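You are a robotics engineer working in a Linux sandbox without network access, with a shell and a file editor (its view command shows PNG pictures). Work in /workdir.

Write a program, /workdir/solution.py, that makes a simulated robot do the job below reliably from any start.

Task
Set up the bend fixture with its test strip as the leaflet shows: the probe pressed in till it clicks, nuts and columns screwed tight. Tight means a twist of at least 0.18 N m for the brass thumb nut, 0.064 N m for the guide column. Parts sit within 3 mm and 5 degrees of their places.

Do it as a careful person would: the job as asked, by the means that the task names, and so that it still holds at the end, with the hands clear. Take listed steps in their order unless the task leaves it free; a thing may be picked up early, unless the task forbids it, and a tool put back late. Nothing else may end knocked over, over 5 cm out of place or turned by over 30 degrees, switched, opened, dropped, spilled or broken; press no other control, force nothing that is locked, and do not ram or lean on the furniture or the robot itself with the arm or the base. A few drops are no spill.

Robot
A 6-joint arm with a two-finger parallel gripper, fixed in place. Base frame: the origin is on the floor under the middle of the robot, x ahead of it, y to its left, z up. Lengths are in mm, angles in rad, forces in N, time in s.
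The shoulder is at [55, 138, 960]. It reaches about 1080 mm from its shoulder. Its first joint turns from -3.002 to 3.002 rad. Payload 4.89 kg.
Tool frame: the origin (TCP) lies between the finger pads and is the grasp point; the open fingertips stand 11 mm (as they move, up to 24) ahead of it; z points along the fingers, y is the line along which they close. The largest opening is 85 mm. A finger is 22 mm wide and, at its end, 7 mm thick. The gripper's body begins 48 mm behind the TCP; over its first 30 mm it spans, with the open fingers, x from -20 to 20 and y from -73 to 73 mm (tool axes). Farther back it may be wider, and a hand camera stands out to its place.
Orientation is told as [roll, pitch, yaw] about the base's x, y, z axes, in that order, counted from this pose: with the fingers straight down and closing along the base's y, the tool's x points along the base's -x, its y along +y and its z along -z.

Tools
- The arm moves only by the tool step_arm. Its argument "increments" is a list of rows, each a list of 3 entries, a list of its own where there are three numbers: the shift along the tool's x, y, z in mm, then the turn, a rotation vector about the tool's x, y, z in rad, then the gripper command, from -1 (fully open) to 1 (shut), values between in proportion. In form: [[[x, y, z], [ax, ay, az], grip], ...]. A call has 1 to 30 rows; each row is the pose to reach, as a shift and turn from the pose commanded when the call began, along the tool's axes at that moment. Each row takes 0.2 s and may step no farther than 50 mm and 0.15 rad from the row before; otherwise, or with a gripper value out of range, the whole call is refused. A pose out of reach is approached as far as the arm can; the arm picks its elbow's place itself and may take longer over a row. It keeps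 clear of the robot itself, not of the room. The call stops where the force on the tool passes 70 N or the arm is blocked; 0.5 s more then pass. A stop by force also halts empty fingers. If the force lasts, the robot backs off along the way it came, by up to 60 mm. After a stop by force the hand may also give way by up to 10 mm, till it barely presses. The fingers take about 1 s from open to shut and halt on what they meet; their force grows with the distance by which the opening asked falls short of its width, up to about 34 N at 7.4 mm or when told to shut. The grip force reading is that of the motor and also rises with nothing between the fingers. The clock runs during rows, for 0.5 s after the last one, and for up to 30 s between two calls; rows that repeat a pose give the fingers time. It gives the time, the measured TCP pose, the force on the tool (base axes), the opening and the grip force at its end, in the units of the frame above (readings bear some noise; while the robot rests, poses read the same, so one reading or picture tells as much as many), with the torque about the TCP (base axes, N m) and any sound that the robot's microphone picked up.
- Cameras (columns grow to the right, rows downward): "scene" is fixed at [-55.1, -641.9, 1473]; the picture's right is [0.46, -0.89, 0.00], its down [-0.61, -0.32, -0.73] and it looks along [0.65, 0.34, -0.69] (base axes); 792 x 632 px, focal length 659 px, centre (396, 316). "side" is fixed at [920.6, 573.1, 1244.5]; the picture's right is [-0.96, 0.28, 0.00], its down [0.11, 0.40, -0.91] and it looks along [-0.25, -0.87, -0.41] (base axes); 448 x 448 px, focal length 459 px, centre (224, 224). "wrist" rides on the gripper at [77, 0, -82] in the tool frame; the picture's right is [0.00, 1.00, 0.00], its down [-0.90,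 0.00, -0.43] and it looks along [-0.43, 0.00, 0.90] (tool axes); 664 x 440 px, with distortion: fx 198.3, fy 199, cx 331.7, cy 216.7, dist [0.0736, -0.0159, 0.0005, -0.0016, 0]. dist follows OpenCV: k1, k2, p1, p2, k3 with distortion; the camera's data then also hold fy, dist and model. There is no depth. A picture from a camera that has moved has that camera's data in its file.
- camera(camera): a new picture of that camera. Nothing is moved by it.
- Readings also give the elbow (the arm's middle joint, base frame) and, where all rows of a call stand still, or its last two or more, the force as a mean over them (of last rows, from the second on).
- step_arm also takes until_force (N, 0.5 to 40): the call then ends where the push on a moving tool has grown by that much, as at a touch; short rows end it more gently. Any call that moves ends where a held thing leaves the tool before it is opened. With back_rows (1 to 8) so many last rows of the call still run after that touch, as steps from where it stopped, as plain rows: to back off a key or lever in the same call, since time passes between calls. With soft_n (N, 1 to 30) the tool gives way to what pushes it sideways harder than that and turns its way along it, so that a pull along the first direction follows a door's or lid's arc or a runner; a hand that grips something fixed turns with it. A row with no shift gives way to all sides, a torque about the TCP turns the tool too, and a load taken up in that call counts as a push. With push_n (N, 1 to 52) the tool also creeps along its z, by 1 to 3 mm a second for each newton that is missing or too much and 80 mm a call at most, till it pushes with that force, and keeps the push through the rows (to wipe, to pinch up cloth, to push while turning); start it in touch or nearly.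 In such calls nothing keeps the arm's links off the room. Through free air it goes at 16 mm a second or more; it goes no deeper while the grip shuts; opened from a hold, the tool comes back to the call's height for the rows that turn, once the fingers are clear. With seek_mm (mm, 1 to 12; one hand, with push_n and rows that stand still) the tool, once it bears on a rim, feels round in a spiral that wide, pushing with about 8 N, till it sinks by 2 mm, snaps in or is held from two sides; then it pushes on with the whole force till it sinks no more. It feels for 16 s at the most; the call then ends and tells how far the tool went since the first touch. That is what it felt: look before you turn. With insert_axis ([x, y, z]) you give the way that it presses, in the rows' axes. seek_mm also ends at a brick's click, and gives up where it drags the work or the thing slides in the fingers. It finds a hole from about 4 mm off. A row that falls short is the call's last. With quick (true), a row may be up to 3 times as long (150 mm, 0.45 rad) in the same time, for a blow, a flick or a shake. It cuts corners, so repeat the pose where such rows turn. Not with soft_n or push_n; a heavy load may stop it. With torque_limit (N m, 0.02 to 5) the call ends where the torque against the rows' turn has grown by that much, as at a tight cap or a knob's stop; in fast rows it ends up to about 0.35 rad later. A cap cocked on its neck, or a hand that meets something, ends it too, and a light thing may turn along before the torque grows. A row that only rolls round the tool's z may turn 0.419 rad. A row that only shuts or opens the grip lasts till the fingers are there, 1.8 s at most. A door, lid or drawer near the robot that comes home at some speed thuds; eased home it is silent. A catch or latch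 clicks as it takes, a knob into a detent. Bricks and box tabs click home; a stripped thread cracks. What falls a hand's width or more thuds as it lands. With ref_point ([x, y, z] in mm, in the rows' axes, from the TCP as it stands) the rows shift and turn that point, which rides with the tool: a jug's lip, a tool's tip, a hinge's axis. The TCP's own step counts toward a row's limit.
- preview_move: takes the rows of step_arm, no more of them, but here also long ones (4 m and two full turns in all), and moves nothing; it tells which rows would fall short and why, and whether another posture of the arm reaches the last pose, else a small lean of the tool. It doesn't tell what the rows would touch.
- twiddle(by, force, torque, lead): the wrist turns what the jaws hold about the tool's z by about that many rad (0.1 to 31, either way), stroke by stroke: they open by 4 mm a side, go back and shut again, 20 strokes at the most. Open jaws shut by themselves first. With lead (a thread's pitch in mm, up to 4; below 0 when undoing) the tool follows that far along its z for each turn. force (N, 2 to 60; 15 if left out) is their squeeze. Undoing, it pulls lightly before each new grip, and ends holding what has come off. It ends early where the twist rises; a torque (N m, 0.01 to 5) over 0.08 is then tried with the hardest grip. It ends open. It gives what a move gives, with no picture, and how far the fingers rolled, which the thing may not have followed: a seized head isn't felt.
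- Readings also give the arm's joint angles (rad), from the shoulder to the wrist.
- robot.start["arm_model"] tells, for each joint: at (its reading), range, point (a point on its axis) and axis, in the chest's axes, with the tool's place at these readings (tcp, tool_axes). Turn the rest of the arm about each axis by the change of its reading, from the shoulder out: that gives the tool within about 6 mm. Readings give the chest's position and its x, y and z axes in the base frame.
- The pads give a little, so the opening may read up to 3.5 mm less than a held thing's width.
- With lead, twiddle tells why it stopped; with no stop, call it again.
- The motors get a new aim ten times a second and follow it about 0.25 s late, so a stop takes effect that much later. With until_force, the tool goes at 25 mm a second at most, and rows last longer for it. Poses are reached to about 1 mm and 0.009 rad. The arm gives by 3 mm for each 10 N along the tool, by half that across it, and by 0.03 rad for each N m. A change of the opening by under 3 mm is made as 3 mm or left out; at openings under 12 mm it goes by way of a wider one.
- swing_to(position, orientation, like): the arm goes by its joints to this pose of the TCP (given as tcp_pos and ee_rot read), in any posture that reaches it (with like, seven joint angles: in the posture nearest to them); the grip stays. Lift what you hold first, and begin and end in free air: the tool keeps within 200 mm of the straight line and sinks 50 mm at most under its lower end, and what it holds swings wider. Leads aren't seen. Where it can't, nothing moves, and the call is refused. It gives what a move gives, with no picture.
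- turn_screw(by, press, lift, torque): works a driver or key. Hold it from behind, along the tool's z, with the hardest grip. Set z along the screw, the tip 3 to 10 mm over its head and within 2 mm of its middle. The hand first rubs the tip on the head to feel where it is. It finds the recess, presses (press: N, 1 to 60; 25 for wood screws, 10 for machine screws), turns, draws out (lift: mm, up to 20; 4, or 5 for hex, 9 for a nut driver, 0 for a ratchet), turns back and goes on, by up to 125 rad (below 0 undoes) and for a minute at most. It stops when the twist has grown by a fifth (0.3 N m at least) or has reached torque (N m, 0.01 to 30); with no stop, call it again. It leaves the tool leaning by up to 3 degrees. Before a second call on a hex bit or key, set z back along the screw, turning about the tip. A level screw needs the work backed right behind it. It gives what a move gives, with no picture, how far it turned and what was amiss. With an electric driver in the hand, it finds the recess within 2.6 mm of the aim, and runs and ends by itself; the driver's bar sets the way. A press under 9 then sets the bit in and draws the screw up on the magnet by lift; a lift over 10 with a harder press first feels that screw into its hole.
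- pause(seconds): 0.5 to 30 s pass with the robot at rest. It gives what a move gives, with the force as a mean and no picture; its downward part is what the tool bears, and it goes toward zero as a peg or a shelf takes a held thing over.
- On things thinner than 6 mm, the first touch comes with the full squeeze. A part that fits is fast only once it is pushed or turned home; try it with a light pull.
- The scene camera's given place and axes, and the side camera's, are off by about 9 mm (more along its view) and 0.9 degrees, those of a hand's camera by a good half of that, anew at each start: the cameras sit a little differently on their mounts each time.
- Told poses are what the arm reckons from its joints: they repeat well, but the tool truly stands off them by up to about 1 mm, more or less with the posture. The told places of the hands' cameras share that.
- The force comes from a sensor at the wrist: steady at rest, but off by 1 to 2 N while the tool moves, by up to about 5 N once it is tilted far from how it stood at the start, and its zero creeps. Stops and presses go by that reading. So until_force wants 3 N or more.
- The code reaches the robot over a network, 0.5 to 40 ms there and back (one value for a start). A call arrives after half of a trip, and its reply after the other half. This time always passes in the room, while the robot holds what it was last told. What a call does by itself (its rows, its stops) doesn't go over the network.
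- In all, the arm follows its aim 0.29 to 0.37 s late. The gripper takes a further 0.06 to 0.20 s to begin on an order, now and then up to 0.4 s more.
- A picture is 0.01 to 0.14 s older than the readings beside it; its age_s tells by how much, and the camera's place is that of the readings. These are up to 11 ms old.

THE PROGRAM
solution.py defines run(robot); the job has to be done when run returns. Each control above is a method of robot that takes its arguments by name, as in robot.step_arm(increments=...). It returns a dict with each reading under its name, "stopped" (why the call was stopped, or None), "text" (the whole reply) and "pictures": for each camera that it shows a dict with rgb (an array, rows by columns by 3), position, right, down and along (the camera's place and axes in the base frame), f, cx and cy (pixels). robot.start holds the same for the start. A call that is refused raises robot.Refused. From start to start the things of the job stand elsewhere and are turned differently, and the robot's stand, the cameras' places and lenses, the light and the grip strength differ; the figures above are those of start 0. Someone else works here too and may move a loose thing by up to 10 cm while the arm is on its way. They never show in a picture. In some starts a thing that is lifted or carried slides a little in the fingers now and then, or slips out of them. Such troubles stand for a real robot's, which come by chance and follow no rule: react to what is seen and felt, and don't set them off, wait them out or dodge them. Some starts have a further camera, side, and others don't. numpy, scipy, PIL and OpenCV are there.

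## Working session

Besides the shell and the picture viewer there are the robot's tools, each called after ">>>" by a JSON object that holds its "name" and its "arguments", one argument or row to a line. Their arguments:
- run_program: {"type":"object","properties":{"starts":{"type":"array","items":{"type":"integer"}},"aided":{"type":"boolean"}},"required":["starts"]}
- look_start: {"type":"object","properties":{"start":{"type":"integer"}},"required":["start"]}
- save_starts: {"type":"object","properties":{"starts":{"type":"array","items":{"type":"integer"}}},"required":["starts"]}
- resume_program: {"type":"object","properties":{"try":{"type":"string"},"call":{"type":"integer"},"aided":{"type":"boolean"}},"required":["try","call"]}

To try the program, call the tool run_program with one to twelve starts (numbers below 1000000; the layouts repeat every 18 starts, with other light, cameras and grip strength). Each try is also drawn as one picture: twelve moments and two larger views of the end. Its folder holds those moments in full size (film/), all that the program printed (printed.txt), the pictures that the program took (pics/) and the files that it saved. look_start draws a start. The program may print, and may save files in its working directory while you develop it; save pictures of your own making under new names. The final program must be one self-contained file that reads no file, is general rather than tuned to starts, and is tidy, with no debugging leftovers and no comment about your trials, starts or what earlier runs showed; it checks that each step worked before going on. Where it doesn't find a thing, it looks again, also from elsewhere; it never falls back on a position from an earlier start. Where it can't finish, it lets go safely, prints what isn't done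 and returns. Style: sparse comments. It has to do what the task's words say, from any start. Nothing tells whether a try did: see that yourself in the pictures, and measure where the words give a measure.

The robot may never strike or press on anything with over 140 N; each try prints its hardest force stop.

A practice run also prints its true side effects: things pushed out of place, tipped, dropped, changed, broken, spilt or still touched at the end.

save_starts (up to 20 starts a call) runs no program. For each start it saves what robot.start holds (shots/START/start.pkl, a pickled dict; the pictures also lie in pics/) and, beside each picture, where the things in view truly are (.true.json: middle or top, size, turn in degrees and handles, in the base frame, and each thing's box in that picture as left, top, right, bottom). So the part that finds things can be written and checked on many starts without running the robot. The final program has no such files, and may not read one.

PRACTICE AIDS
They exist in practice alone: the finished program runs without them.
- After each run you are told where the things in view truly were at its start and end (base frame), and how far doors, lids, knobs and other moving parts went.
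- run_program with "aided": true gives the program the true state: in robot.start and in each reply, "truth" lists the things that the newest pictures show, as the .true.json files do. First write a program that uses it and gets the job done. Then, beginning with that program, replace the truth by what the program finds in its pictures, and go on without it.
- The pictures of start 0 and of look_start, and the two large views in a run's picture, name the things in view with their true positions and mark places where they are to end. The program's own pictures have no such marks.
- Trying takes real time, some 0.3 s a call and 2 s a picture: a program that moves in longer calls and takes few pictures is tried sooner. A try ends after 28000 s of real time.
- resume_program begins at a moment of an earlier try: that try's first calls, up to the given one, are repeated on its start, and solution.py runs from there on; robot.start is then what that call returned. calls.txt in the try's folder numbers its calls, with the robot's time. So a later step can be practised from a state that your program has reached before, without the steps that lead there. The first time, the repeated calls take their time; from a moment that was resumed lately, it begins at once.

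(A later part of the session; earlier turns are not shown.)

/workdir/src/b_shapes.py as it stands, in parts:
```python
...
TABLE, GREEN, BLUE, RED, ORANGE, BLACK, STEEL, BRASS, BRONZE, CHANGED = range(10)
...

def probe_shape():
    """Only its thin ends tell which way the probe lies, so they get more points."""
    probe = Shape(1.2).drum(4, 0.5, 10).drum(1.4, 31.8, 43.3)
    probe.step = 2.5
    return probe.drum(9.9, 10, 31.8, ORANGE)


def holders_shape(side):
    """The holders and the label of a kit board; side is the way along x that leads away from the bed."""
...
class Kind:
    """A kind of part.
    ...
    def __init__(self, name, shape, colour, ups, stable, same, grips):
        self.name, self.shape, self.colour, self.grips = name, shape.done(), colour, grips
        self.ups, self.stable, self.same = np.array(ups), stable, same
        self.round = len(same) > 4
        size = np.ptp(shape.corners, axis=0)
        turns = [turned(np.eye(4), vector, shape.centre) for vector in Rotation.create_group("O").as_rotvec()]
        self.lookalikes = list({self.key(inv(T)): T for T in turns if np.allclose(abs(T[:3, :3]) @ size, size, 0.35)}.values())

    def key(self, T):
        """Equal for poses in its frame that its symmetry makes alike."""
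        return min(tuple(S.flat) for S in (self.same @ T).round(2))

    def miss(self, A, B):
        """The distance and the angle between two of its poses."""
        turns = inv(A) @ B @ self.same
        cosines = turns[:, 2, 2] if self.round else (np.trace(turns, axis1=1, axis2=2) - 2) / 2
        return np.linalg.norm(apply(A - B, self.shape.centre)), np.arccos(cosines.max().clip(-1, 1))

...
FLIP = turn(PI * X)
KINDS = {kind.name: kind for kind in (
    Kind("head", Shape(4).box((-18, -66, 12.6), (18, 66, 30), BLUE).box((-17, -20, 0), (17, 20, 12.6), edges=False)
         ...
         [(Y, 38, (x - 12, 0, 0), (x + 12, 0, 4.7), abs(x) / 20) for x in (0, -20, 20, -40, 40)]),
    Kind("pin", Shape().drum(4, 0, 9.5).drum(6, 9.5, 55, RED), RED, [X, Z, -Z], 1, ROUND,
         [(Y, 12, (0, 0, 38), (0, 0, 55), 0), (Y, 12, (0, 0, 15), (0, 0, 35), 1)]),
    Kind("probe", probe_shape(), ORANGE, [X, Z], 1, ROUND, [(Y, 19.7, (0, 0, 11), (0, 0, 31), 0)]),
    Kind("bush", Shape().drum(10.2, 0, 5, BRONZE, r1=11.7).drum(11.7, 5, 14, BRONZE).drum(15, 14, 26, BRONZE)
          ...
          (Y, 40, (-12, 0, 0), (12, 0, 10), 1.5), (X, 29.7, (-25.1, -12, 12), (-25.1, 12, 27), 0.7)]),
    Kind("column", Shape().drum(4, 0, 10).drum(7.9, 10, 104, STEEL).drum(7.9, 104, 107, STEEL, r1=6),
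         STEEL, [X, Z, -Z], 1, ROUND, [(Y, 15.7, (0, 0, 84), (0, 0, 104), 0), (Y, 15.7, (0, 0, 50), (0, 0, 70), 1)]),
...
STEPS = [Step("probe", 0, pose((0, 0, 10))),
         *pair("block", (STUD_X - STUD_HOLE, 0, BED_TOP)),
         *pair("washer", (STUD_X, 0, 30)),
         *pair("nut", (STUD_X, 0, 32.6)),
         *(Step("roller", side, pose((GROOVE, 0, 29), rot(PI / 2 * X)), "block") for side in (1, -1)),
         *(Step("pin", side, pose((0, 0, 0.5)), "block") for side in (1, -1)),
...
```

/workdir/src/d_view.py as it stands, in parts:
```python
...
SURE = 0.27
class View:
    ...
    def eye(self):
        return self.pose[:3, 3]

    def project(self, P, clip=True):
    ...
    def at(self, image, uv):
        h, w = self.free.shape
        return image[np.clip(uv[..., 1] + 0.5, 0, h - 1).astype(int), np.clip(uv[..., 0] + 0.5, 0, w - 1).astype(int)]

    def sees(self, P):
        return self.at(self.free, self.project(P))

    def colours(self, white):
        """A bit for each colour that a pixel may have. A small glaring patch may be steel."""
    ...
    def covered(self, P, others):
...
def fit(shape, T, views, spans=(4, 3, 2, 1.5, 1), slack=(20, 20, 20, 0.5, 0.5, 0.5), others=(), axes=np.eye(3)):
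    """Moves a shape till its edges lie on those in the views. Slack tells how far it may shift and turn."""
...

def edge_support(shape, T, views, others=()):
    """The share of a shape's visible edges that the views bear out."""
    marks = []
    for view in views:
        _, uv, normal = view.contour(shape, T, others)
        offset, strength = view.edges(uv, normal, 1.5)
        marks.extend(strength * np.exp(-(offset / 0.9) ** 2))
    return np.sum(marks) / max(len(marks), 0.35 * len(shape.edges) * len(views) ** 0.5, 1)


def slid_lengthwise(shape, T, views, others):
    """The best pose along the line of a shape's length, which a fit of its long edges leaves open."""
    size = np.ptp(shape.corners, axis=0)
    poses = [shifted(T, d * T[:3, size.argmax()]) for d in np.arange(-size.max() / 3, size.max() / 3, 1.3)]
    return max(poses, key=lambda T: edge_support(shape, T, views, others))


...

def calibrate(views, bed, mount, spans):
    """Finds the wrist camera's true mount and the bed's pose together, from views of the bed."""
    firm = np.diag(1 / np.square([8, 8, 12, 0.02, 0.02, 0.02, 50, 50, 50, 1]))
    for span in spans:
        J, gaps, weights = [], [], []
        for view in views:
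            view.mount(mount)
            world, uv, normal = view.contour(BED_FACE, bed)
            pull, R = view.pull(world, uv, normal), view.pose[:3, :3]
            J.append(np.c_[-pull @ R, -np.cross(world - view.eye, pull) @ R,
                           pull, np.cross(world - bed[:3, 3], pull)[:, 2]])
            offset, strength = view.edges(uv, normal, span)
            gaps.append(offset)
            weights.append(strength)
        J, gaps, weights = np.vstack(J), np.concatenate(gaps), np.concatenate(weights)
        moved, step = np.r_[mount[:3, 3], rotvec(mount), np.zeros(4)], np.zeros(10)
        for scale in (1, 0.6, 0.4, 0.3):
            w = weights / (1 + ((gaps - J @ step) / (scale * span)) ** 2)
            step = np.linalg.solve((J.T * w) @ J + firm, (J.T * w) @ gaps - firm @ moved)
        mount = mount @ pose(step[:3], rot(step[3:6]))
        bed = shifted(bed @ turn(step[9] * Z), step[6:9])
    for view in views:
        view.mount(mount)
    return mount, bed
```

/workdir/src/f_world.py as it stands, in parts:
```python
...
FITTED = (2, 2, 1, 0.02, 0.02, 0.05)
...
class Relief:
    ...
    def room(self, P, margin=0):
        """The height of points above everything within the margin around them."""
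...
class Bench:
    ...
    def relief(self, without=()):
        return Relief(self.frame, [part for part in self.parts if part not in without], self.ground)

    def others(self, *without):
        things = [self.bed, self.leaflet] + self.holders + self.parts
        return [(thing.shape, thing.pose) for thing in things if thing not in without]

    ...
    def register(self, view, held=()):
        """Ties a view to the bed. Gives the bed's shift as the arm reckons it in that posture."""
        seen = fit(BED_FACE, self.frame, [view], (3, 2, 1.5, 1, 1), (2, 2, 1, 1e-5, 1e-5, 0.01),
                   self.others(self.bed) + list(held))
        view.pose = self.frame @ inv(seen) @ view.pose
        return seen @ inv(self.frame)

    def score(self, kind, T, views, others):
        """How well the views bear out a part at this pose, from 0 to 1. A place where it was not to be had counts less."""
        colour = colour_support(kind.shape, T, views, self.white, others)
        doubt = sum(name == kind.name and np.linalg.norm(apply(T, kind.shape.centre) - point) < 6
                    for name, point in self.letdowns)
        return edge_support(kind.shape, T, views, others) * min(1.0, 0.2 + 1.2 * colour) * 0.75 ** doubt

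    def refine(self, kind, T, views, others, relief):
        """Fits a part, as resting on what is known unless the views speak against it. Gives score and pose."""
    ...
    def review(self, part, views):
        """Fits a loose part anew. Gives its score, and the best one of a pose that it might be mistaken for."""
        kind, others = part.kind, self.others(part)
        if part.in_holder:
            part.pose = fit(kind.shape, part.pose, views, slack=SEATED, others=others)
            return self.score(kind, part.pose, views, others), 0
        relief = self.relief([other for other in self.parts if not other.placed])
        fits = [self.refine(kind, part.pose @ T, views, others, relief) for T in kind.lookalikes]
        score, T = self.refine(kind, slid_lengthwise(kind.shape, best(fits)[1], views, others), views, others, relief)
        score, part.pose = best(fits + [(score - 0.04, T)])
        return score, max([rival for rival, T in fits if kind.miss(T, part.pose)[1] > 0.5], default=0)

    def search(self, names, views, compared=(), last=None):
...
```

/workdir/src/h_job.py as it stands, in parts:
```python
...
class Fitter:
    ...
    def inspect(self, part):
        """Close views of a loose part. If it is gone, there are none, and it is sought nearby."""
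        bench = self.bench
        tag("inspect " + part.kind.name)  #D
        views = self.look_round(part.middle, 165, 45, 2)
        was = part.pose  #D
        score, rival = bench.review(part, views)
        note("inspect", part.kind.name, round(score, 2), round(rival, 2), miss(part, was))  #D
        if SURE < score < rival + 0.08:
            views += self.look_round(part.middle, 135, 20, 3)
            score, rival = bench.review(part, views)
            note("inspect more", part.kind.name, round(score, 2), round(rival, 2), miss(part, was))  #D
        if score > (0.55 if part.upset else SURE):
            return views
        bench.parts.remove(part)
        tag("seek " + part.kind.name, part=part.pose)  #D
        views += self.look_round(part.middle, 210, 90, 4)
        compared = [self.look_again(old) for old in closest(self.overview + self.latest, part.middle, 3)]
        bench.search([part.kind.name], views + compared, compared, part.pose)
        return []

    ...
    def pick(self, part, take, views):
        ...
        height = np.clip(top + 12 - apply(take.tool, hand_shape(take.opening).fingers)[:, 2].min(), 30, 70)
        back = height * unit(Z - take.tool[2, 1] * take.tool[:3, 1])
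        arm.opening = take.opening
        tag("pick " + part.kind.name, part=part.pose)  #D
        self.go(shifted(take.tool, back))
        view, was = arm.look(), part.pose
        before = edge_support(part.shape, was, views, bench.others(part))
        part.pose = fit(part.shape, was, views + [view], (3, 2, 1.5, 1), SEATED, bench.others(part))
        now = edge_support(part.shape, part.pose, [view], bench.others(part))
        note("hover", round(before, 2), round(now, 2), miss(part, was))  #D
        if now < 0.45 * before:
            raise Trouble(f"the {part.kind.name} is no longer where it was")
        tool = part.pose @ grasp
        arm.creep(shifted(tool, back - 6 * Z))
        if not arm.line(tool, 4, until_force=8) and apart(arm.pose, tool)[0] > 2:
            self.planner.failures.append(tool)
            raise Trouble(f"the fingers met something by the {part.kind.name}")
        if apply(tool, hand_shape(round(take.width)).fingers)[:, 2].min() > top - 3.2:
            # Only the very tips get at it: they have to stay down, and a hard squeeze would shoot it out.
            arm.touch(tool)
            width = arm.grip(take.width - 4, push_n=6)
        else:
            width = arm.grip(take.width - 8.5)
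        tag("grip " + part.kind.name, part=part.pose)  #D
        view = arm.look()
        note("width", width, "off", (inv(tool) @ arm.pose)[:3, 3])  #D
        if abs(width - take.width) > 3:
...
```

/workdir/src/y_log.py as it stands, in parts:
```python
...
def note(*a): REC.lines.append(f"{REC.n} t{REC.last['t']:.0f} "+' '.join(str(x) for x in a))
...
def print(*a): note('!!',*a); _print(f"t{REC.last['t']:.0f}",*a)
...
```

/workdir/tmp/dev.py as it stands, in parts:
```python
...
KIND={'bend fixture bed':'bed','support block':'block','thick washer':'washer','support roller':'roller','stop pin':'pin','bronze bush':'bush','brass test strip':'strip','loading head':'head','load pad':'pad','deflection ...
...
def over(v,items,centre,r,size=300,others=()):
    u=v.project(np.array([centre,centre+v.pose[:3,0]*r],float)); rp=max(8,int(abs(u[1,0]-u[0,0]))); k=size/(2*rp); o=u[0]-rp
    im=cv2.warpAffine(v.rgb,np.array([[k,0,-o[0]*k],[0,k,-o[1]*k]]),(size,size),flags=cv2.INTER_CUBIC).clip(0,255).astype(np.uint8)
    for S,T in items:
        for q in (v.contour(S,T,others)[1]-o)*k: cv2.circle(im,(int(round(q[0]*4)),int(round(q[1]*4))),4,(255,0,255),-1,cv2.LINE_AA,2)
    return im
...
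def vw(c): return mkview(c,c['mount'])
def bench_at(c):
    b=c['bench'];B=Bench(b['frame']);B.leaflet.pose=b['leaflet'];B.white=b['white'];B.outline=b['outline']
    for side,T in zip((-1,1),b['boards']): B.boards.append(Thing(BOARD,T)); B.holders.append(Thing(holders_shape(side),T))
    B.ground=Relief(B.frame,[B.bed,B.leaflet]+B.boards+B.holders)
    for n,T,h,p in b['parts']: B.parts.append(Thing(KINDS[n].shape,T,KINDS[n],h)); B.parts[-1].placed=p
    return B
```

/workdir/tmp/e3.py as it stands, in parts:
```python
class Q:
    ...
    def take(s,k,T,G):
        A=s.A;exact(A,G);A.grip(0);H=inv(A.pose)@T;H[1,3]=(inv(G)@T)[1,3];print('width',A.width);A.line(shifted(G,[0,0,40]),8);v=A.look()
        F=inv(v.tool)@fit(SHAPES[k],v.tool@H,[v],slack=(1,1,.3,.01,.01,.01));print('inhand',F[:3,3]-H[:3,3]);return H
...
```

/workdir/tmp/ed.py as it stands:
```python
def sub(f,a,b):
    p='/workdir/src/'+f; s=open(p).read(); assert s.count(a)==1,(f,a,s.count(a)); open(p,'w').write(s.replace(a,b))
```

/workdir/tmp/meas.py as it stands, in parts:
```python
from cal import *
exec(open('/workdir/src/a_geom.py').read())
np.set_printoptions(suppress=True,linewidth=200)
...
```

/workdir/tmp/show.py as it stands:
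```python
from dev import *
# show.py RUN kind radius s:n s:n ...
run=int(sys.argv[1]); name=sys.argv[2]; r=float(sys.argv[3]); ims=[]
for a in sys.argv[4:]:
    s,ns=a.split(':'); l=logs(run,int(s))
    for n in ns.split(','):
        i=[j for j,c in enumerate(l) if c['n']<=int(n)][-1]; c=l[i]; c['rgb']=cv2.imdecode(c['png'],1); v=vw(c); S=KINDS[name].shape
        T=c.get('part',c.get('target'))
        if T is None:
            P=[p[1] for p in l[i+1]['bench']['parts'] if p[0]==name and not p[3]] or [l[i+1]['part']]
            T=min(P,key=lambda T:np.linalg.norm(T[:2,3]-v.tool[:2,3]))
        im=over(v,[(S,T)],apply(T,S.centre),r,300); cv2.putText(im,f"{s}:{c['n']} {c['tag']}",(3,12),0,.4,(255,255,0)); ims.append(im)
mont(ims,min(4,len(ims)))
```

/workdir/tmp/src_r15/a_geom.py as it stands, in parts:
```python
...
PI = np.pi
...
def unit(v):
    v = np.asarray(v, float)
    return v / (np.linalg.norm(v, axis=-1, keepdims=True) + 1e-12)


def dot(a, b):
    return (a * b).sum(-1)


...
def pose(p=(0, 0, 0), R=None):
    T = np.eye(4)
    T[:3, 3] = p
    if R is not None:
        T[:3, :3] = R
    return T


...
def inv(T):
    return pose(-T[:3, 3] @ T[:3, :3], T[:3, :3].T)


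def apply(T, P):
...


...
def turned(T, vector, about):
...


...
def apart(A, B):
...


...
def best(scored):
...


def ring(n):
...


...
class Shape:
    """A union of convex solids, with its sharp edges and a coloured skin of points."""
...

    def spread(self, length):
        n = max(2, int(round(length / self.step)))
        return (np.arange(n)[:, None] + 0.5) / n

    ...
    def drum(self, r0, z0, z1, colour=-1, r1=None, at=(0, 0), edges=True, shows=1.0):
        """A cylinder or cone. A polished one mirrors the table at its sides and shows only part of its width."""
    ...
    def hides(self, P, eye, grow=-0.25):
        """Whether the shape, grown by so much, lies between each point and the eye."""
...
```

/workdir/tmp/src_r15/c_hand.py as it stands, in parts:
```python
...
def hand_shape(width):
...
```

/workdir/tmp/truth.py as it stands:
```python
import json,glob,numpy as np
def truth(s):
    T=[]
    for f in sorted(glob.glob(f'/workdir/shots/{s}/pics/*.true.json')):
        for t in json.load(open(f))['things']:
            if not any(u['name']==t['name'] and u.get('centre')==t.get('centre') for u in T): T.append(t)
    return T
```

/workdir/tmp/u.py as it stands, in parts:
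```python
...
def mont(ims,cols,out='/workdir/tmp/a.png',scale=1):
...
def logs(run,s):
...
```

View /workdir/tmp/a.png

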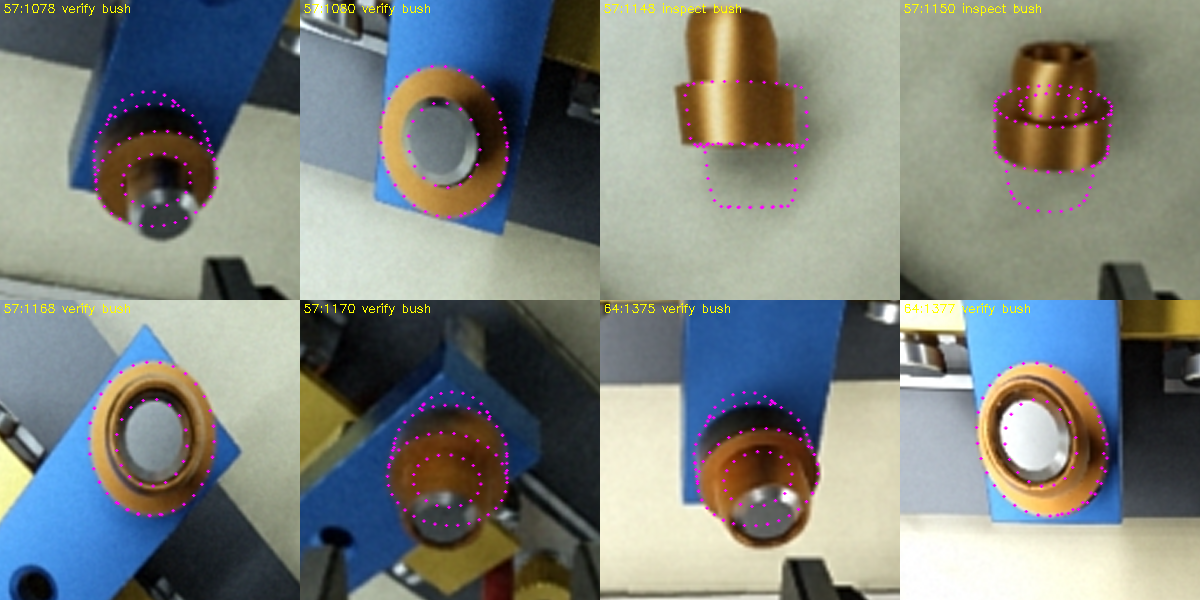

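```bash
cd /workdir/tmp; cat ed.py; cat > e1.py <<'E'
from ed import sub
sub('b_shapes.py','''        self.lookalikes = list({self.key(inv(T)): T for T in turns if np.allclose(abs(T[:3, :3]) @ size, size, 0.35)}.values())
''','''        turns = [T for T in turns if np.allclose(abs(T[:3, :3]) @ size, size, 0.35)]
        widest = shape.corners[shape.corners[:, 0] > 0.95 * shape.corners[:, 0].max(), 2]
        self.reverse = turned(np.eye(4), PI * X, (widest.min() + widest.max()) / 2 * Z)
        self.lookalikes = list({self.key(inv(T)): T for T in [self.reverse] + turns}.values())
''')
sub('b_shapes.py','''Shape().drum(4, 0, 9.5).drum(6, 9.5, 55, RED)''','''Shape(1.5).drum(4, 0, 9.5).coarsen(3).drum(6, 9.5, 55, RED)''')
sub('b_shapes.py','''Shape().drum(4, 0, 10).drum(7.9, 10, 104, STEEL).drum(7.9, 104, 107, STEEL, r1=6),''','''Shape(2).drum(4, 0, 10).coarsen(3).drum(7.9, 10, 104, STEEL).drum(7.9, 104, 107, STEEL, r1=6),''')
sub('b_shapes.py','''def probe_shape():
    """Only its thin ends tell which way the probe lies, so they get more points."""
    probe = Shape(1.2).drum(4, 0.5, 10).drum(1.4, 31.8, 43.3)
    probe.step = 2.5
    return probe.drum(9.9, 10, 31.8, ORANGE)


''','')
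sub('b_shapes.py','''    Kind("probe", probe_shape(), ORANGE, [X, Z]''','''    Kind("probe", Shape(1.2).drum(4, 0.5, 10).drum(1.4, 31.8, 43.3).coarsen(2.5).drum(9.9, 10, 31.8, ORANGE),
         ORANGE, [X, Z]''')
sub('b_shapes.py','''KINDS = {kind.name''','''# Thin ends get more points, since they alone tell which way a part lies.
KINDS = {kind.name''')
sub('a_geom.py','''    def spread(self''','''    def coarsen(self, step):
        self.step = step
        return self

    def spread(self''')
sub('d_view.py','''def edge_support(shape, T, views, others=()):
    """The share of a shape's visible edges that the views bear out."""''','''def edge_support(shape, T, views, others=(), least=0.35):
    """The share of a shape's visible edges that the views bear out; lower if less than `least` of them show."""''')
sub('d_view.py','0.35 * len(shape.edges)','least * len(shape.edges)')
sub('h_job.py','[view], bench.others(part))\n        note("hover"','[view], bench.others(part), least=0.1)\n        note("hover"')
sub('h_job.py','''        if apply(tool, hand_shape(round(take.width)).fingers)[:, 2].min() > top - 3.2:
''','''        tips = apply(tool, hand_shape(round(take.width)).fingers)
        if top - tips[:, 2].min() + bench.relief([part]).room(tips).min() < 6.5:
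''')
E
python3 e1.py; cat > v1.py <<'E'
from dev import *
import collections
res=collections.defaultdict(list)
for run,ss in((15,(36,37,39,41,43,44,45,47,49,51,53)),(16,(57,60,64,68,71))):
  for s in ss[int(sys.argv[1])::2]:
    l=logs(run,s); vi=[i for i,c in enumerate(l) if c['tag'].startswith('verify')]
    for i in vi[::2]:
        cs=l[i:i+2]; name=cs[0]['tag'].split()[1]
        for c in cs: c['rgb']=cv2.imdecode(c['png'],1)
        B=bench_at(cs[0]); vs=[vw(c) for c in cs]; K=KINDS[name]; G=cs[0]['target']
        for v in vs: B.register(v)
        part=min((p for p in B.parts if p.kind is K),key=lambda p:apart(p.pose,G)[0]); o=B.others(part)
        sc=lambda K,G,o:B.score(K,fit(K.shape,G,vs,slack=FITTED,others=o),vs,o)
        a=sc(K,G,o); res[name].append(a)
        if name in('bush','nut','pad','pin','column'): res[name+' flip'].append(sc(K,G@K.reverse,o)-a)
        for st in STEPS:
            if st.name in('block','probe'): continue
            par=[p for p in B.parts if p.kind.name==st.parent and np.linalg.norm(p.middle-part.middle)<60 and (p.placed or p is part)]
            if st.parent and (not par or st.side<0): continue
            g=(par[0].pose if st.parent else B.frame)@st.place; k=KINDS[st.name]
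            if {'washer':'block','nut':'washer','roller':'nut','pin':'roller','strip':'pin','column':'strip','head':'column','bush':'head','pad':'bush'}[st.name]==name and np.linalg.norm((apply(g,k.shape.centre)-part.middle)[:2])<75 and not any(p.kind is k and p.placed and k.miss(p.pose,g)[0]<8 for p in B.parts):
                res[st.name+' absent'].append(sc(k,g,B.others()))
        for c in cs: del c['rgb']
for k in sorted(res): v=np.sort(res[k]); print(k,len(v),v[:3],np.median(v).round(2),v[-4:])
E
python3 v1.py 0 > o0.txt & python3 v1.py 1 > o1.txt; wait; paste -d'|' o0.txt <(sed 's/^[a-z ]*//' o1.txt)
```

```text
def sub(f,a,b):
    p='/workdir/src/'+f; s=open(p).read(); assert s.count(a)==1,(f,a,s.count(a)); open(p,'w').write(s.replace(a,b))
block 18 [0.62 0.65 0.65] 0.69 [0.71 0.72 0.72 0.75]|14 [0.63 0.64 0.64] 0.71 [0.73 0.74 0.76 0.8 ]
bush 17 [0.57 0.62 0.64] 0.73 [0.8  0.82 0.82 0.83]|14 [0.62 0.65 0.67] 0.75 [0.78 0.79 0.8  0.83]
bush absent 18 [0.03 0.03 0.04] 0.05 [0.06 0.06 0.07 0.07]|14 [0.03 0.04 0.04] 0.05 [0.06 0.06 0.07 0.07]
bush flip 17 [-0.36 -0.34 -0.32] -0.27 [-0.23 -0.22 -0.11 -0.1 ]|14 [-0.33 -0.33 -0.33] -0.29 [-0.26 -0.26 -0.25 -0.22]
column 18 [0.49 0.54 0.56] 0.67 [0.72 0.75 0.75 0.81]|14 [0.48 0.51 0.51] 0.66 [0.75 0.75 0.76 0.78]
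column absent 24 [0.01 0.01 0.02] 0.03 [0.07 0.09 0.14 0.15]|19 [0.01 0.02 0.02] 0.04 [0.09 0.09 0.11 0.11]
column flip 18 [-0.23 -0.22 -0.21] -0.18 [-0.16 -0.16 -0.16 -0.14]|14 [-0.23 -0.21 -0.21] -0.18 [-0.15 -0.15 -0.14 -0.13]
head 9 [0.56 0.6  0.63] 0.7 [0.71 0.71 0.71 0.74]|7 [0.59 0.63 0.63] 0.66 [0.66 0.66 0.67 0.71]
head absent 18 [0.01 0.01 0.01] 0.02 [0.02 0.02 0.03 0.03]|14 [0.01 0.01 0.01] 0.02 [0.03 0.03 0.03 0.03]
nut 18 [0.57 0.58 0.59] 0.64 [0.67 0.67 0.68 0.68]|14 [0.57 0.57 0.58] 0.63 [0.65 0.66 0.67 0.7 ]
nut absent 17 [0.03 0.03 0.04] 0.04 [0.05 0.05 0.05 0.05]|14 [0.03 0.03 0.04] 0.05 [0.05 0.05 0.05 0.06]
nut flip 18 [-0.31 -0.3  -0.28] -0.26 [-0.25 -0.24 -0.23 -0.23]|14 [-0.32 -0.31 -0.31] -0.25 [-0.25 -0.24 -0.23 -0.22]
pad 8 [0.55 0.59 0.65] 0.69 [0.7  0.71 0.75 0.77]|6 [0.58 0.6  0.7 ] 0.72 [0.7  0.74 0.74 0.75]
pad absent 17 [0.01 0.01 0.02] 0.02 [0.03 0.03 0.03 0.04]|14 [0.01 0.02 0.02] 0.02 [0.03 0.03 0.04 0.04]
pad flip 8 [-0.22 -0.2  -0.2 ] -0.19 [-0.18 -0.17 -0.16 -0.14]|6 [-0.21 -0.18 -0.18] -0.17 [-0.18 -0.17 -0.15 -0.14]
pin 51 [0.52 0.56 0.63] 0.77 [0.87 0.89 0.9  0.91]|25 [0.1  0.59 0.61] 0.72 [0.79 0.79 0.82 0.83]
pin absent 25 [0.04 0.04 0.04] 0.06 [0.07 0.07 0.08 0.08]|20 [0.03 0.05 0.05] 0.06 [0.07 0.07 0.07 0.08]
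pin flip 51 [-0.41 -0.4  -0.36] -0.3 [-0.21 -0.2  -0.18 -0.16]|25 [-0.35 -0.32 -0.32] -0.28 [-0.23 -0.22 -0.18 -0.01]
probe 9 [0.53 0.56 0.6 ] 0.62 [0.65 0.68 0.72 0.74]|7 [0.54 0.56 0.62] 0.63 [0.63 0.69 0.69 0.73]
roller 30 [0.47 0.47 0.51] 0.62 [0.67 0.67 0.69 0.73]|24 [0.48 0.51 0.51] 0.57 [0.61 0.61 0.65 0.72]
roller absent 18 [0.15 0.16 0.18] 0.23 [0.3  0.31 0.34 0.34]|14 [0.11 0.15 0.15] 0.22 [0.26 0.28 0.34 0.36]
strip 15 [0.67 0.68 0.71] 0.75 [0.81 0.82 0.83 0.83]|12 [0.35 0.63 0.65] 0.72 [0.81 0.81 0.83 0.85]
strip absent 23 [0.04 0.04 0.05] 0.06 [0.06 0.07 0.07 0.08]|17 [0.04 0.04 0.04] 0.05 [0.06 0.06 0.06 0.07]
washer 17 [0.24 0.26 0.26] 0.43 [0.47 0.53 0.54 0.58]|14 [0.25 0.3  0.32] 0.41 [0.44 0.46 0.53 0.56]
washer absent 18 [0.12 0.12 0.13] 0.14 [0.16 0.19 0.19 0.23]|14 [0.1  0.11 0.12] 0.17 [0.19 0.19 0.19 0.27]
```

```bash
cd /workdir/tmp; cat > v2.py <<'E'
from dev import *
import collections
res=collections.defaultdict(list)
for run,ss in((15,(37,43,51,40)),(16,(54,57,58,60,64,66,68,71))):
  for s in ss[int(sys.argv[1])::2]:
    l=logs(run,s)
    for i in range(2,len(l)):
        if not(l[i]['tag'].startswith('pick') and l[i-1]['tag'].startswith('inspect')): continue
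        name=l[i]['tag'].split()[1]; K=KINDS[name]
        if name not in sys.argv[2:]: continue
        cs=l[i-2:i]; B=bench_at(l[i]); part=min((p for p in B.parts if p.kind is K),key=lambda p:apart(p.pose,l[i]['part'])[0])
        if part.in_holder: continue
        for c in cs: c['rgb']=cv2.imdecode(c['png'],1)
        vs=[vw(c) for c in cs]; was=part.pose
        a,b=B.review(part,vs)
        tr=[np.linalg.norm(part.middle-t['centre']) for c in cs for t in c['truth'] if KIND.get(t['name'])==name]
        e=min(tr,default=99); m=K.miss(was,part.pose)
        res[name].append(a-b)
        if 3.5<e<50 or m[0]>2 or m[1]>.2 or a-b<0.05: print(run,s,l[i]['n'],name,f'{a:.2f} {b:.2f} err {e:.1f} moved {m[0]:.1f} {np.degrees(m[1]):.0f} up {part.pose[2,2]:.1f}',apply(inv(B.frame),part.middle).round())
        for c in cs: del c['rgb']
for k in sorted(res): print(k,np.sort(res[k]))
E
cat > two.sh <<'E'
export OMP_NUM_THREADS=1 OPENBLAS_NUM_THREADS=1
f=$1; shift; python3 $f 0 "$@" > o0.txt 2>&1 & python3 $f 1 "$@" > o1.txt 2>&1; wait; cat o0.txt o1.txt
E
bash two.sh v2.py pin bush nut pad column probe
```

```text
15 37 194 nut 0.54 0.53 err 722.9 moved 0.7 2 up 0.0 [424. -14.  14.]
16 54 776 pin 0.61 0.60 err 10.3 moved 9.5 180 up 0.0 [-153. -121.    6.]
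16 64 1340 bush 0.52 0.39 err 14.7 moved 0.0 0 up -1.0 [ -0.  49. 103.]
16 64 1359 bush 0.69 0.45 err 1.8 moved 14.0 180 up 0.0 [-15. 135.  15.]
16 68 367 nut 0.45 0.34 err 1.3 moved 2.9 13 up 1.0 [-95.  -0.  50.]
16 68 574 pin 0.36 0.31 err 10.3 moved 0.5 180 up 1.0 [71. -1. 58.]
16 68 599 pin 0.69 0.52 err 1.6 moved 9.1 177 up 0.1 [-102. -127.    7.]
16 68 641 pin 0.52 0.49 err 0.7 moved 0.0 0 up 0.3 [ 74. -32.  32.]
16 68 660 pin 0.69 0.64 err 9.7 moved 9.5 180 up -0.0 [-104. -128.    6.]
bush [0.13 0.24]
column [0.06 0.07 0.12 0.31]
nut [0.01 0.11 0.11 0.18 0.24 0.29 0.31 0.31 0.31 0.32 0.32 0.33 0.34 0.37 0.38 0.4  0.4 ]
pad [0.15 0.19 0.32 0.33 0.34 0.37 0.39]
pin [0.01 0.04 0.04 0.05 0.09 0.14 0.16 0.16 0.17 0.37]
probe [0.06 0.09 0.14 0.15 0.16 0.16 0.17 0.18 0.19 0.21 0.21 0.22]
15 40 601 column 0.47 0.41 err 99.0 moved 7.6 180 up -0.0 [542.  82.   8.]
15 40 658 column 0.28 0.28 err 99.0 moved 0.3 1 up -0.0 [ 38. 161.  10.]
15 40 718 column 0.34 0.32 err 99.0 moved 0.8 1 up 0.0 [-39. 186.  10.]
15 40 791 column 0.57 0.48 err 99.0 moved 17.6 180 up -0.0 [-33. 191.   8.]
15 40 816 column 0.50 0.34 err 99.0 moved 10.0 0 up -0.0 [543.  79.   8.]
16 57 493 pin 0.69 0.63 err 9.5 moved 9.5 180 up 0.0 [176.  12.   6.]
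16 57 767 column 0.37 0.32 err 99.0 moved 0.0 0 up -0.0 [275.  80.  14.]
16 57 1006 bush 0.45 0.35 err 13.9 moved 0.0 0 up -1.0 [ -0.  49. 103.]
16 57 1133 bush 0.53 0.43 err 13.9 moved 0.0 0 up -1.0 [  0. -49. 103.]
16 57 1152 bush 0.63 0.46 err 1.6 moved 14.0 180 up -0.0 [ -89. -142.   15.]
16 60 714 column 0.58 0.57 err 99.0 moved 0.0 0 up -0.0 [ 179. -200.    8.]
16 66 834 pin 0.30 0.29 err 2.0 moved 10.0 180 up 1.0 [-70.  -0.  47.]
16 66 853 pin 0.66 0.50 err 1.8 moved 9.1 180 up -0.0 [ 10. 143.   6.]
16 66 896 pin 0.50 0.31 err 2.4 moved 9.7 178 up 0.3 [-75. -35.  31.]
16 71 747 column 0.47 0.39 err 99.0 moved 7.7 180 up 0.0 [102. 183.   8.]
16 71 805 column 0.51 0.50 err 99.0 moved 0.3 1 up -0.0 [ 20. 157.   8.]
bush [0.1  0.1  0.16 0.16 0.17 0.19 0.22 0.24 0.27 0.33 0.42]
column [0.01 0.01 0.01 0.02 0.05 0.05 0.06 0.07 0.09 0.1  0.16]
nut [0.11 0.13 0.16 0.16 0.18 0.19 0.19 0.22 0.25 0.27 0.28 0.29 0.3  0.31 0.32 0.33 0.34 0.35 0.35 0.37]
pad [0.1  0.11 0.14 0.2  0.22 0.23 0.33]
pin [0.01 0.06 0.06 0.08 0.16 0.18 0.29]
probe [0.13 0.13 0.13 0.14 0.15 0.17 0.18 0.24 0.25 0.27 0.31]
```

```bash
cd /workdir/tmp; python3 show.py 16 pin 45 54:772,774 68:656,658; cp a.png b.png;  python3 show.py 16 column 70 60:710,712 71:801,803; cp a.png c.png; python3 show.py 15 nut 30 37:190,192,194,186; python3 -c "
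import cv2,numpy as np
cv2.imwrite('a.png',np.vstack([cv2.imread(f) for f in('b.png','c.png','a.png')]))"
```

```text
(no output)
```

View /workdir/tmp/a.png

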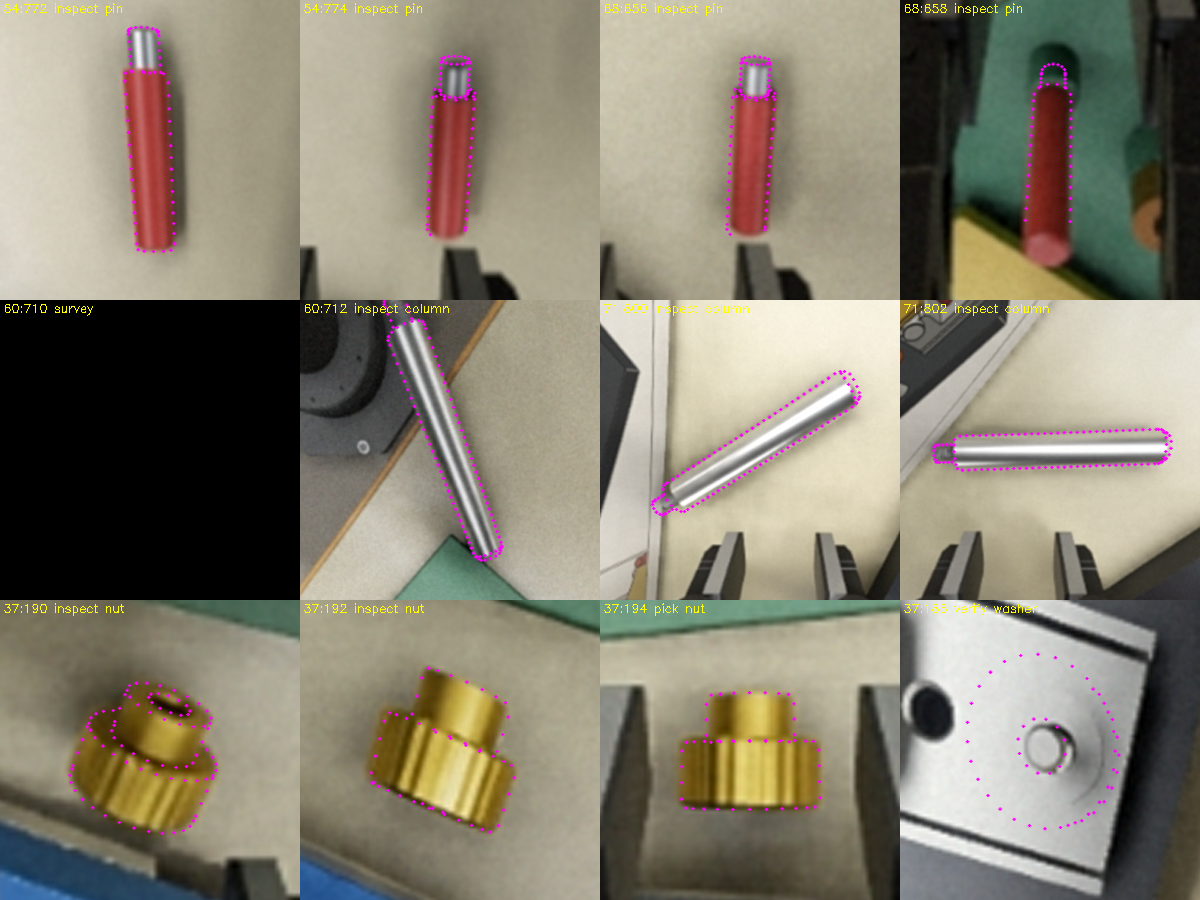

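```bash
cd /workdir/tmp; cat > e2.py <<'E'
from ed import sub
sub('d_view.py','''def calibrate(''','''def end_support(kind, T, views, white, others):
    """Whether something shows where a part juts out beyond its own reverse, from -1 to 1."""
    marks, skin, reverse = [np.zeros(12)], kind.shape.skin, inv(T @ kind.reverse)
    for view in views:
        eye = apply(inv(T), view.eye)
        P = apply(T, skin[dot(unit(eye - skin[:, :3]), skin[:, 3:6]) > 0.5, :3])
        behind = apply(reverse, P + 200 * unit(P - view.eye))
        P = P[~kind.shape.hides(behind, apply(reverse, view.eye), 1.5) & view.sees(P)]
        uv = view.project(P[~view.covered(P, others)])
        around = view.at(view.rgb, uv[:, None] + 2 * ring(8)[:, :2]).mean(-1)
        busy = np.ptp(around, axis=1) > 10 + 0.15 * around.max(1)
        marks.append(2 * (busy | view.at(view.colours(white), uv) >> kind.colour & 1) - 1.0)
    return np.concatenate(marks).mean()


def calibrate(''')
sub('f_world.py','''        """Fits a loose part anew. Gives its score, and the best one of a pose that it might be mistaken for."""
''','''        """Fits a loose part anew. Gives its score, and its lead over the poses that it might be mistaken for."""
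''')
sub('f_world.py','''views, others), 0
        relief = self.relief([other for other in self.parts if not other.placed])
        fits = [self.refine(kind, part.pose @ T, views, others, relief) for T in kind.lookalikes]
        score, T = self.refine(kind, slid_lengthwise(kind.shape, best(fits)[1], views, others), views, others, relief)
        score, part.pose = best(fits + [(score - 0.04, T)])
        return score, max([rival for rival, T in fits if kind.miss(T, part.pose)[1] > 0.5], default=0)
''','''views, others), 1
        relief = self.relief([other for other in self.parts if not other.placed])

        def weigh(guess, doubt=0.0):
            score, T = self.refine(kind, guess, views, others, relief)
            return score + 0.15 * kind.round * end_support(kind, T, views, self.white, others) - doubt, score, T

        fits = [weigh(part.pose @ T) for T in kind.lookalikes]
        fits.append(weigh(slid_lengthwise(kind.shape, best(fits)[2], views, others), 0.04))
        fits.append(weigh(best(fits)[2] @ kind.reverse))
        merit, score, part.pose = best(fits)
        return score, merit - max([rival for rival, _, T in fits if kind.miss(T, part.pose)[1] > 0.5], default=0)
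''')
sub('b_shapes.py','for T in [self.reverse] + turns}','for T in turns}')
sub('h_job.py','''        score, rival = bench.review(part, views)
        note("inspect", part.kind.name, round(score, 2), round(rival, 2), miss(part, was))  #D
        if SURE < score < rival + 0.08:
''','''        score, lead = bench.review(part, views)
        note("inspect", part.kind.name, round(score, 2), round(lead, 2), miss(part, was))  #D
        if score > SURE and lead < 0.12:
''')
sub('h_job.py','''            score, rival = bench.review(part, views)
            note("inspect more", part.kind.name, round(score, 2), round(rival, 2)''','''            score, lead = bench.review(part, views)
            note("inspect more", part.kind.name, round(score, 2), round(lead, 2)''')
E
python3 e2.py; sed -i 's/res\[name\].append(a-b)/res[name].append(b)/; s/a-b<0.05/b<0.1/' v2.py; bash two.sh v2.py pin bush nut pad column probe
```

```text
15 37 194 nut 0.54 0.08 err 722.9 moved 0.7 2 up 0.0 [424. -14.  14.]
16 58 418 nut 0.57 0.09 err 91.8 moved 0.0 0 up -1.0 [133.  79.  11.]
16 58 1148 column 0.60 0.08 err 99.0 moved 0.0 0 up -0.1 [-207.   88.   11.]
16 64 921 pin 0.69 0.07 err 2.1 moved 0.0 0 up -0.0 [-156.   -9.    6.]
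16 64 1340 bush 0.52 0.11 err 14.7 moved 0.0 0 up -1.0 [ -0.  49. 103.]
16 64 1359 bush 0.23 0.01 err 12.8 moved 2.2 176 up -0.1 [ -2. 134.  16.]
16 68 367 nut 0.49 0.01 err 1.3 moved 2.9 13 up 1.0 [-95.  -0.  50.]
16 68 574 pin 0.36 0.05 err 10.3 moved 0.5 180 up 1.0 [71. -1. 58.]
16 68 599 pin 0.69 0.26 err 1.2 moved 9.5 180 up 0.0 [-102. -127.    6.]
16 68 660 pin 0.64 0.04 err 0.8 moved 0.1 0 up 0.0 [ -97. -135.    6.]
bush [0.01 0.11]
column [0.08 0.13 0.15 0.31]
nut [0.01 0.08 0.09 0.17 0.2  0.21 0.22 0.24 0.25 0.25 0.26 0.27 0.28 0.31 0.32 0.32 0.34]
pad [0.19 0.24 0.31 0.32 0.34 0.35 0.37]
pin [0.04 0.05 0.07 0.11 0.11 0.15 0.19 0.22 0.26 0.4 ]
probe [0.11 0.15 0.18 0.21 0.22 0.23 0.24 0.25 0.26 0.28 0.29 0.31]
15 40 575 column 0.51 0.03 err 99.0 moved 0.0 0 up -1.0 [-385.    6.   70.]
15 40 601 column 0.47 0.19 err 99.0 moved 7.6 180 up -0.0 [542.  82.   8.]
15 40 658 column 0.28 0.02 err 99.0 moved 0.3 1 up -0.0 [ 38. 161.  10.]
15 40 718 column 0.34 0.03 err 99.0 moved 0.8 1 up 0.0 [-39. 186.  10.]
15 40 791 column 0.65 0.17 err 99.0 moved 10.6 0 up -0.0 [-40. 190.   8.]
15 40 816 column 0.54 0.28 err 99.0 moved 10.0 0 up -0.0 [543.  79.   8.]
16 57 493 pin 0.63 0.06 err 1.2 moved 0.6 0 up -0.0 [168.  14.   6.]
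16 57 767 column 0.37 0.10 err 99.0 moved 0.0 0 up -0.0 [275.  80.  14.]
16 57 1006 bush 0.45 0.09 err 13.9 moved 0.0 0 up -1.0 [ -0.  49. 103.]
16 57 1133 bush 0.53 0.10 err 13.9 moved 0.0 0 up -1.0 [  0. -49. 103.]
16 57 1152 bush 0.63 0.41 err 1.7 moved 14.0 180 up -0.0 [ -89. -142.   15.]
16 60 714 column 0.57 0.00 err 99.0 moved 7.0 180 up 0.0 [ 182. -194.    8.]
16 66 748 pin 0.60 0.08 err 2.6 moved 0.2 0 up 0.0 [163. -11.   6.]
16 66 834 pin 0.32 0.03 err 2.0 moved 10.0 180 up 1.0 [-70.  -0.  48.]
16 66 853 pin 0.66 0.27 err 1.8 moved 9.1 180 up -0.0 [ 10. 143.   6.]
16 66 896 pin 0.33 0.03 err 13.1 moved 7.9 173 up 0.4 [-72. -28.  42.]
16 71 747 column 0.47 0.17 err 99.0 moved 7.7 180 up 0.0 [102. 183.   8.]
16 71 805 column 0.51 0.06 err 99.0 moved 0.3 1 up -0.0 [ 20. 157.   8.]
bush [0.09 0.1  0.17 0.22 0.23 0.25 0.28 0.35 0.37 0.39 0.41]
column [0.   0.02 0.03 0.03 0.06 0.1  0.13 0.17 0.17 0.19 0.28]
nut [0.11 0.12 0.19 0.2  0.21 0.22 0.23 0.23 0.24 0.25 0.25 0.26 0.27 0.27 0.27 0.29 0.29 0.3  0.31 0.35]
pad [0.15 0.17 0.18 0.2  0.22 0.23 0.34]
pin [0.03 0.03 0.06 0.08 0.13 0.27 0.28]
probe [0.15 0.2  0.21 0.21 0.22 0.22 0.23 0.25 0.27 0.36 0.39]
```

```bash
cd /workdir/tmp; python3 -c "
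from ed import sub
sub('b_shapes.py','for T in turns}','for T in turns + [self.reverse]}')"; cat > v3.py <<'E'
from dev import *
ims=[]
for run,s,n in((15,37,194),(16,64,921),(16,68,660),(16,57,493),(16,60,714),(16,71,805),(16,58,1148),(16,66,748)):
    l=logs(run,s); i=[j for j,c in enumerate(l) if c['n']==n][0]
    name=l[i]['tag'].split()[1]; K=KINDS[name]
    cs=l[i-2:i]; B=bench_at(l[i]); part=min((p for p in B.parts if p.kind is K),key=lambda p:apart(p.pose,l[i]['part'])[0])
    for c in cs: c['rgb']=cv2.imdecode(c['png'],1)
    vs=[vw(c) for c in cs]; o=B.others(part); rel=B.relief([p for p in B.parts if not p.placed]); out=[]
    for G in(part.pose,part.pose@K.reverse):
        sc,T=B.refine(K,G,vs,o,rel); out+=[sc,end_support(K,T,vs,B.white,o)]
    print(s,n,name,np.array(out))
    for v in vs: ims.append(over(v,[(K.shape,T)],part.middle,K.shape.radius*1.4,200))
mont(ims,6)
E
python3 v3.py
```

```text
37 194 nut [ 0.54  0.5   0.53 -0.2 ]
64 921 pin [0.69 0.19 0.41 0.  ]
68 660 pin [ 0.64  0.62  0.69 -0.57]
57 493 pin [ 0.63  0.65  0.69 -0.68]
60 714 column [0.58 0.33 0.57 0.4 ]
71 805 column [ 0.51  0.54  0.5  -0.61]
58 1148 column [ 0.6   0.54  0.54 -0.52]
66 748 pin [ 0.6   0.44  0.54 -0.77]
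```

View /workdir/tmp/a.png

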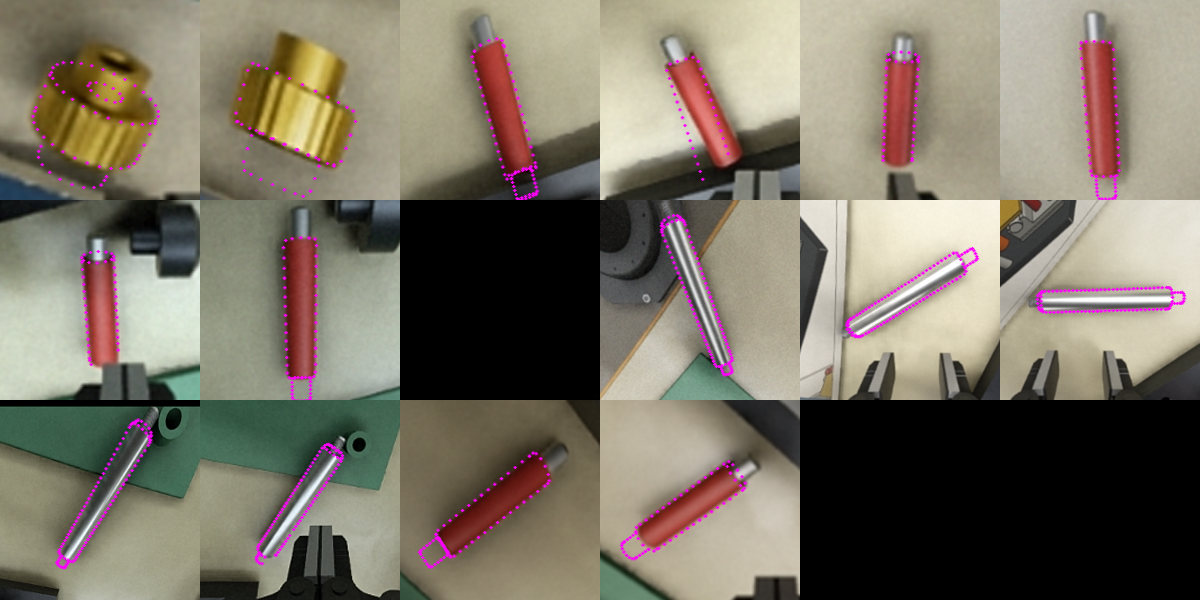

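```bash
cd /workdir/tmp; python3 - <<'E'
from ed import sub
sub('f_world.py','''            return score + 0.15 * kind.round * end_support(kind, T, views, self.white, others) - doubt, score, T
''','''            end = min(0.3, end_support(kind, T, views, self.white, others)) if kind.round else 0
            return score + 0.35 * end - doubt, score, T
''')
E
bash two.sh v2.py pin bush nut pad column probe | grep -v "^15 40"
```

```text
15 37 194 nut 0.54 0.10 err 722.9 moved 0.7 2 up 0.0 [424. -14.  14.]
16 58 418 nut 0.57 0.08 err 91.8 moved 0.0 0 up -1.0 [133.  79.  11.]
16 58 1148 column 0.60 0.08 err 99.0 moved 0.0 0 up -0.1 [-207.   88.   11.]
16 64 1340 bush 0.52 0.11 err 14.7 moved 0.0 0 up -1.0 [ -0.  49. 103.]
16 64 1359 bush 0.69 0.51 err 1.8 moved 14.0 180 up 0.0 [-15. 135.  15.]
16 68 367 nut 0.34 0.00 err 7.7 moved 6.0 82 up 0.1 [-99.  -0.  58.]
16 68 574 pin 0.36 0.05 err 10.3 moved 0.5 180 up 1.0 [71. -1. 58.]
16 68 599 pin 0.69 0.48 err 1.6 moved 9.1 177 up 0.1 [-102. -127.    7.]
16 68 660 pin 0.64 0.06 err 0.8 moved 0.1 0 up 0.0 [ -97. -135.    6.]
bush [0.11 0.51]
column [0.08 0.11 0.15 0.31]
nut [0.   0.08 0.1  0.18 0.18 0.2  0.2  0.22 0.22 0.22 0.24 0.27 0.27 0.29 0.3  0.31 0.32]
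pad [0.2  0.23 0.27 0.29 0.32 0.32 0.34]
pin [0.05 0.06 0.11 0.11 0.12 0.16 0.2  0.23 0.44 0.48]
probe [0.11 0.15 0.19 0.22 0.24 0.25 0.25 0.28 0.28 0.29 0.38 0.38]
16 57 493 pin 0.63 0.06 err 1.2 moved 0.6 0 up -0.0 [168.  14.   6.]
16 57 565 pin 0.67 0.08 err 1.5 moved 0.0 0 up 0.0 [-70.   1.  60.]
16 57 767 column 0.37 0.09 err 99.0 moved 0.0 0 up -0.0 [275.  80.  14.]
16 57 1006 bush 0.45 0.09 err 13.9 moved 0.0 0 up -1.0 [ -0.  49. 103.]
16 57 1133 bush 0.53 0.10 err 13.9 moved 0.0 0 up -1.0 [  0. -49. 103.]
16 57 1152 bush 0.63 0.45 err 1.6 moved 14.0 180 up -0.0 [ -89. -142.   15.]
16 60 714 column 0.58 0.01 err 99.0 moved 0.0 0 up -0.0 [ 179. -200.    8.]
16 66 834 pin 0.30 0.01 err 2.0 moved 10.0 180 up 1.0 [-70.  -0.  47.]
16 66 853 pin 0.66 0.36 err 1.8 moved 9.1 180 up -0.0 [ 10. 143.   6.]
16 66 896 pin 0.50 0.12 err 2.4 moved 9.7 178 up 0.3 [-75. -35.  31.]
16 71 366 nut 0.50 0.10 err 99.0 moved 0.1 0 up -1.0 [-187.  -30.   11.]
16 71 747 column 0.47 0.31 err 99.0 moved 7.7 180 up 0.0 [102. 183.   8.]
16 71 805 column 0.51 0.07 err 99.0 moved 0.3 1 up -0.0 [ 20. 157.   8.]
bush [0.09 0.1  0.16 0.22 0.22 0.24 0.29 0.35 0.37 0.38 0.45]
column [0.01 0.02 0.03 0.04 0.07 0.09 0.17 0.29 0.31 0.34 0.35]
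nut [0.1  0.13 0.16 0.18 0.19 0.2  0.21 0.22 0.22 0.23 0.23 0.23 0.25 0.25 0.27 0.27 0.27 0.29 0.3  0.33]
pad [0.14 0.15 0.2  0.22 0.22 0.25 0.33]
pin [0.01 0.06 0.08 0.12 0.13 0.26 0.36]
probe [0.16 0.17 0.2  0.22 0.25 0.27 0.28 0.29 0.3  0.38 0.43]
```

```bash
cd /workdir/tmp; cat > s1.py <<'E'
from dev import *
ims=[]
for s,n in((62,89),(58,1206),(58,842),(63,176),(68,707),(68,1177),(71,1012),(71,661)):
    l=logs(16,s); cs=[c for c in l if c['n']>n][:9]
    for c in (cs[0],cs[3],cs[6]):
        c['rgb']=cv2.imdecode(c['png'],1); im=cv2.resize(c['rgb'][20:330,130:530],None,fx=.75,fy=.75,interpolation=cv2.INTER_AREA).copy(); cv2.putText(im,f"{s}:{c['n']} {c['tag']}",(3,12),0,.4,(255,255,0)); ims.append(im)
mont(ims,6)
E
python3 s1.py
```

```text
(no output)
```

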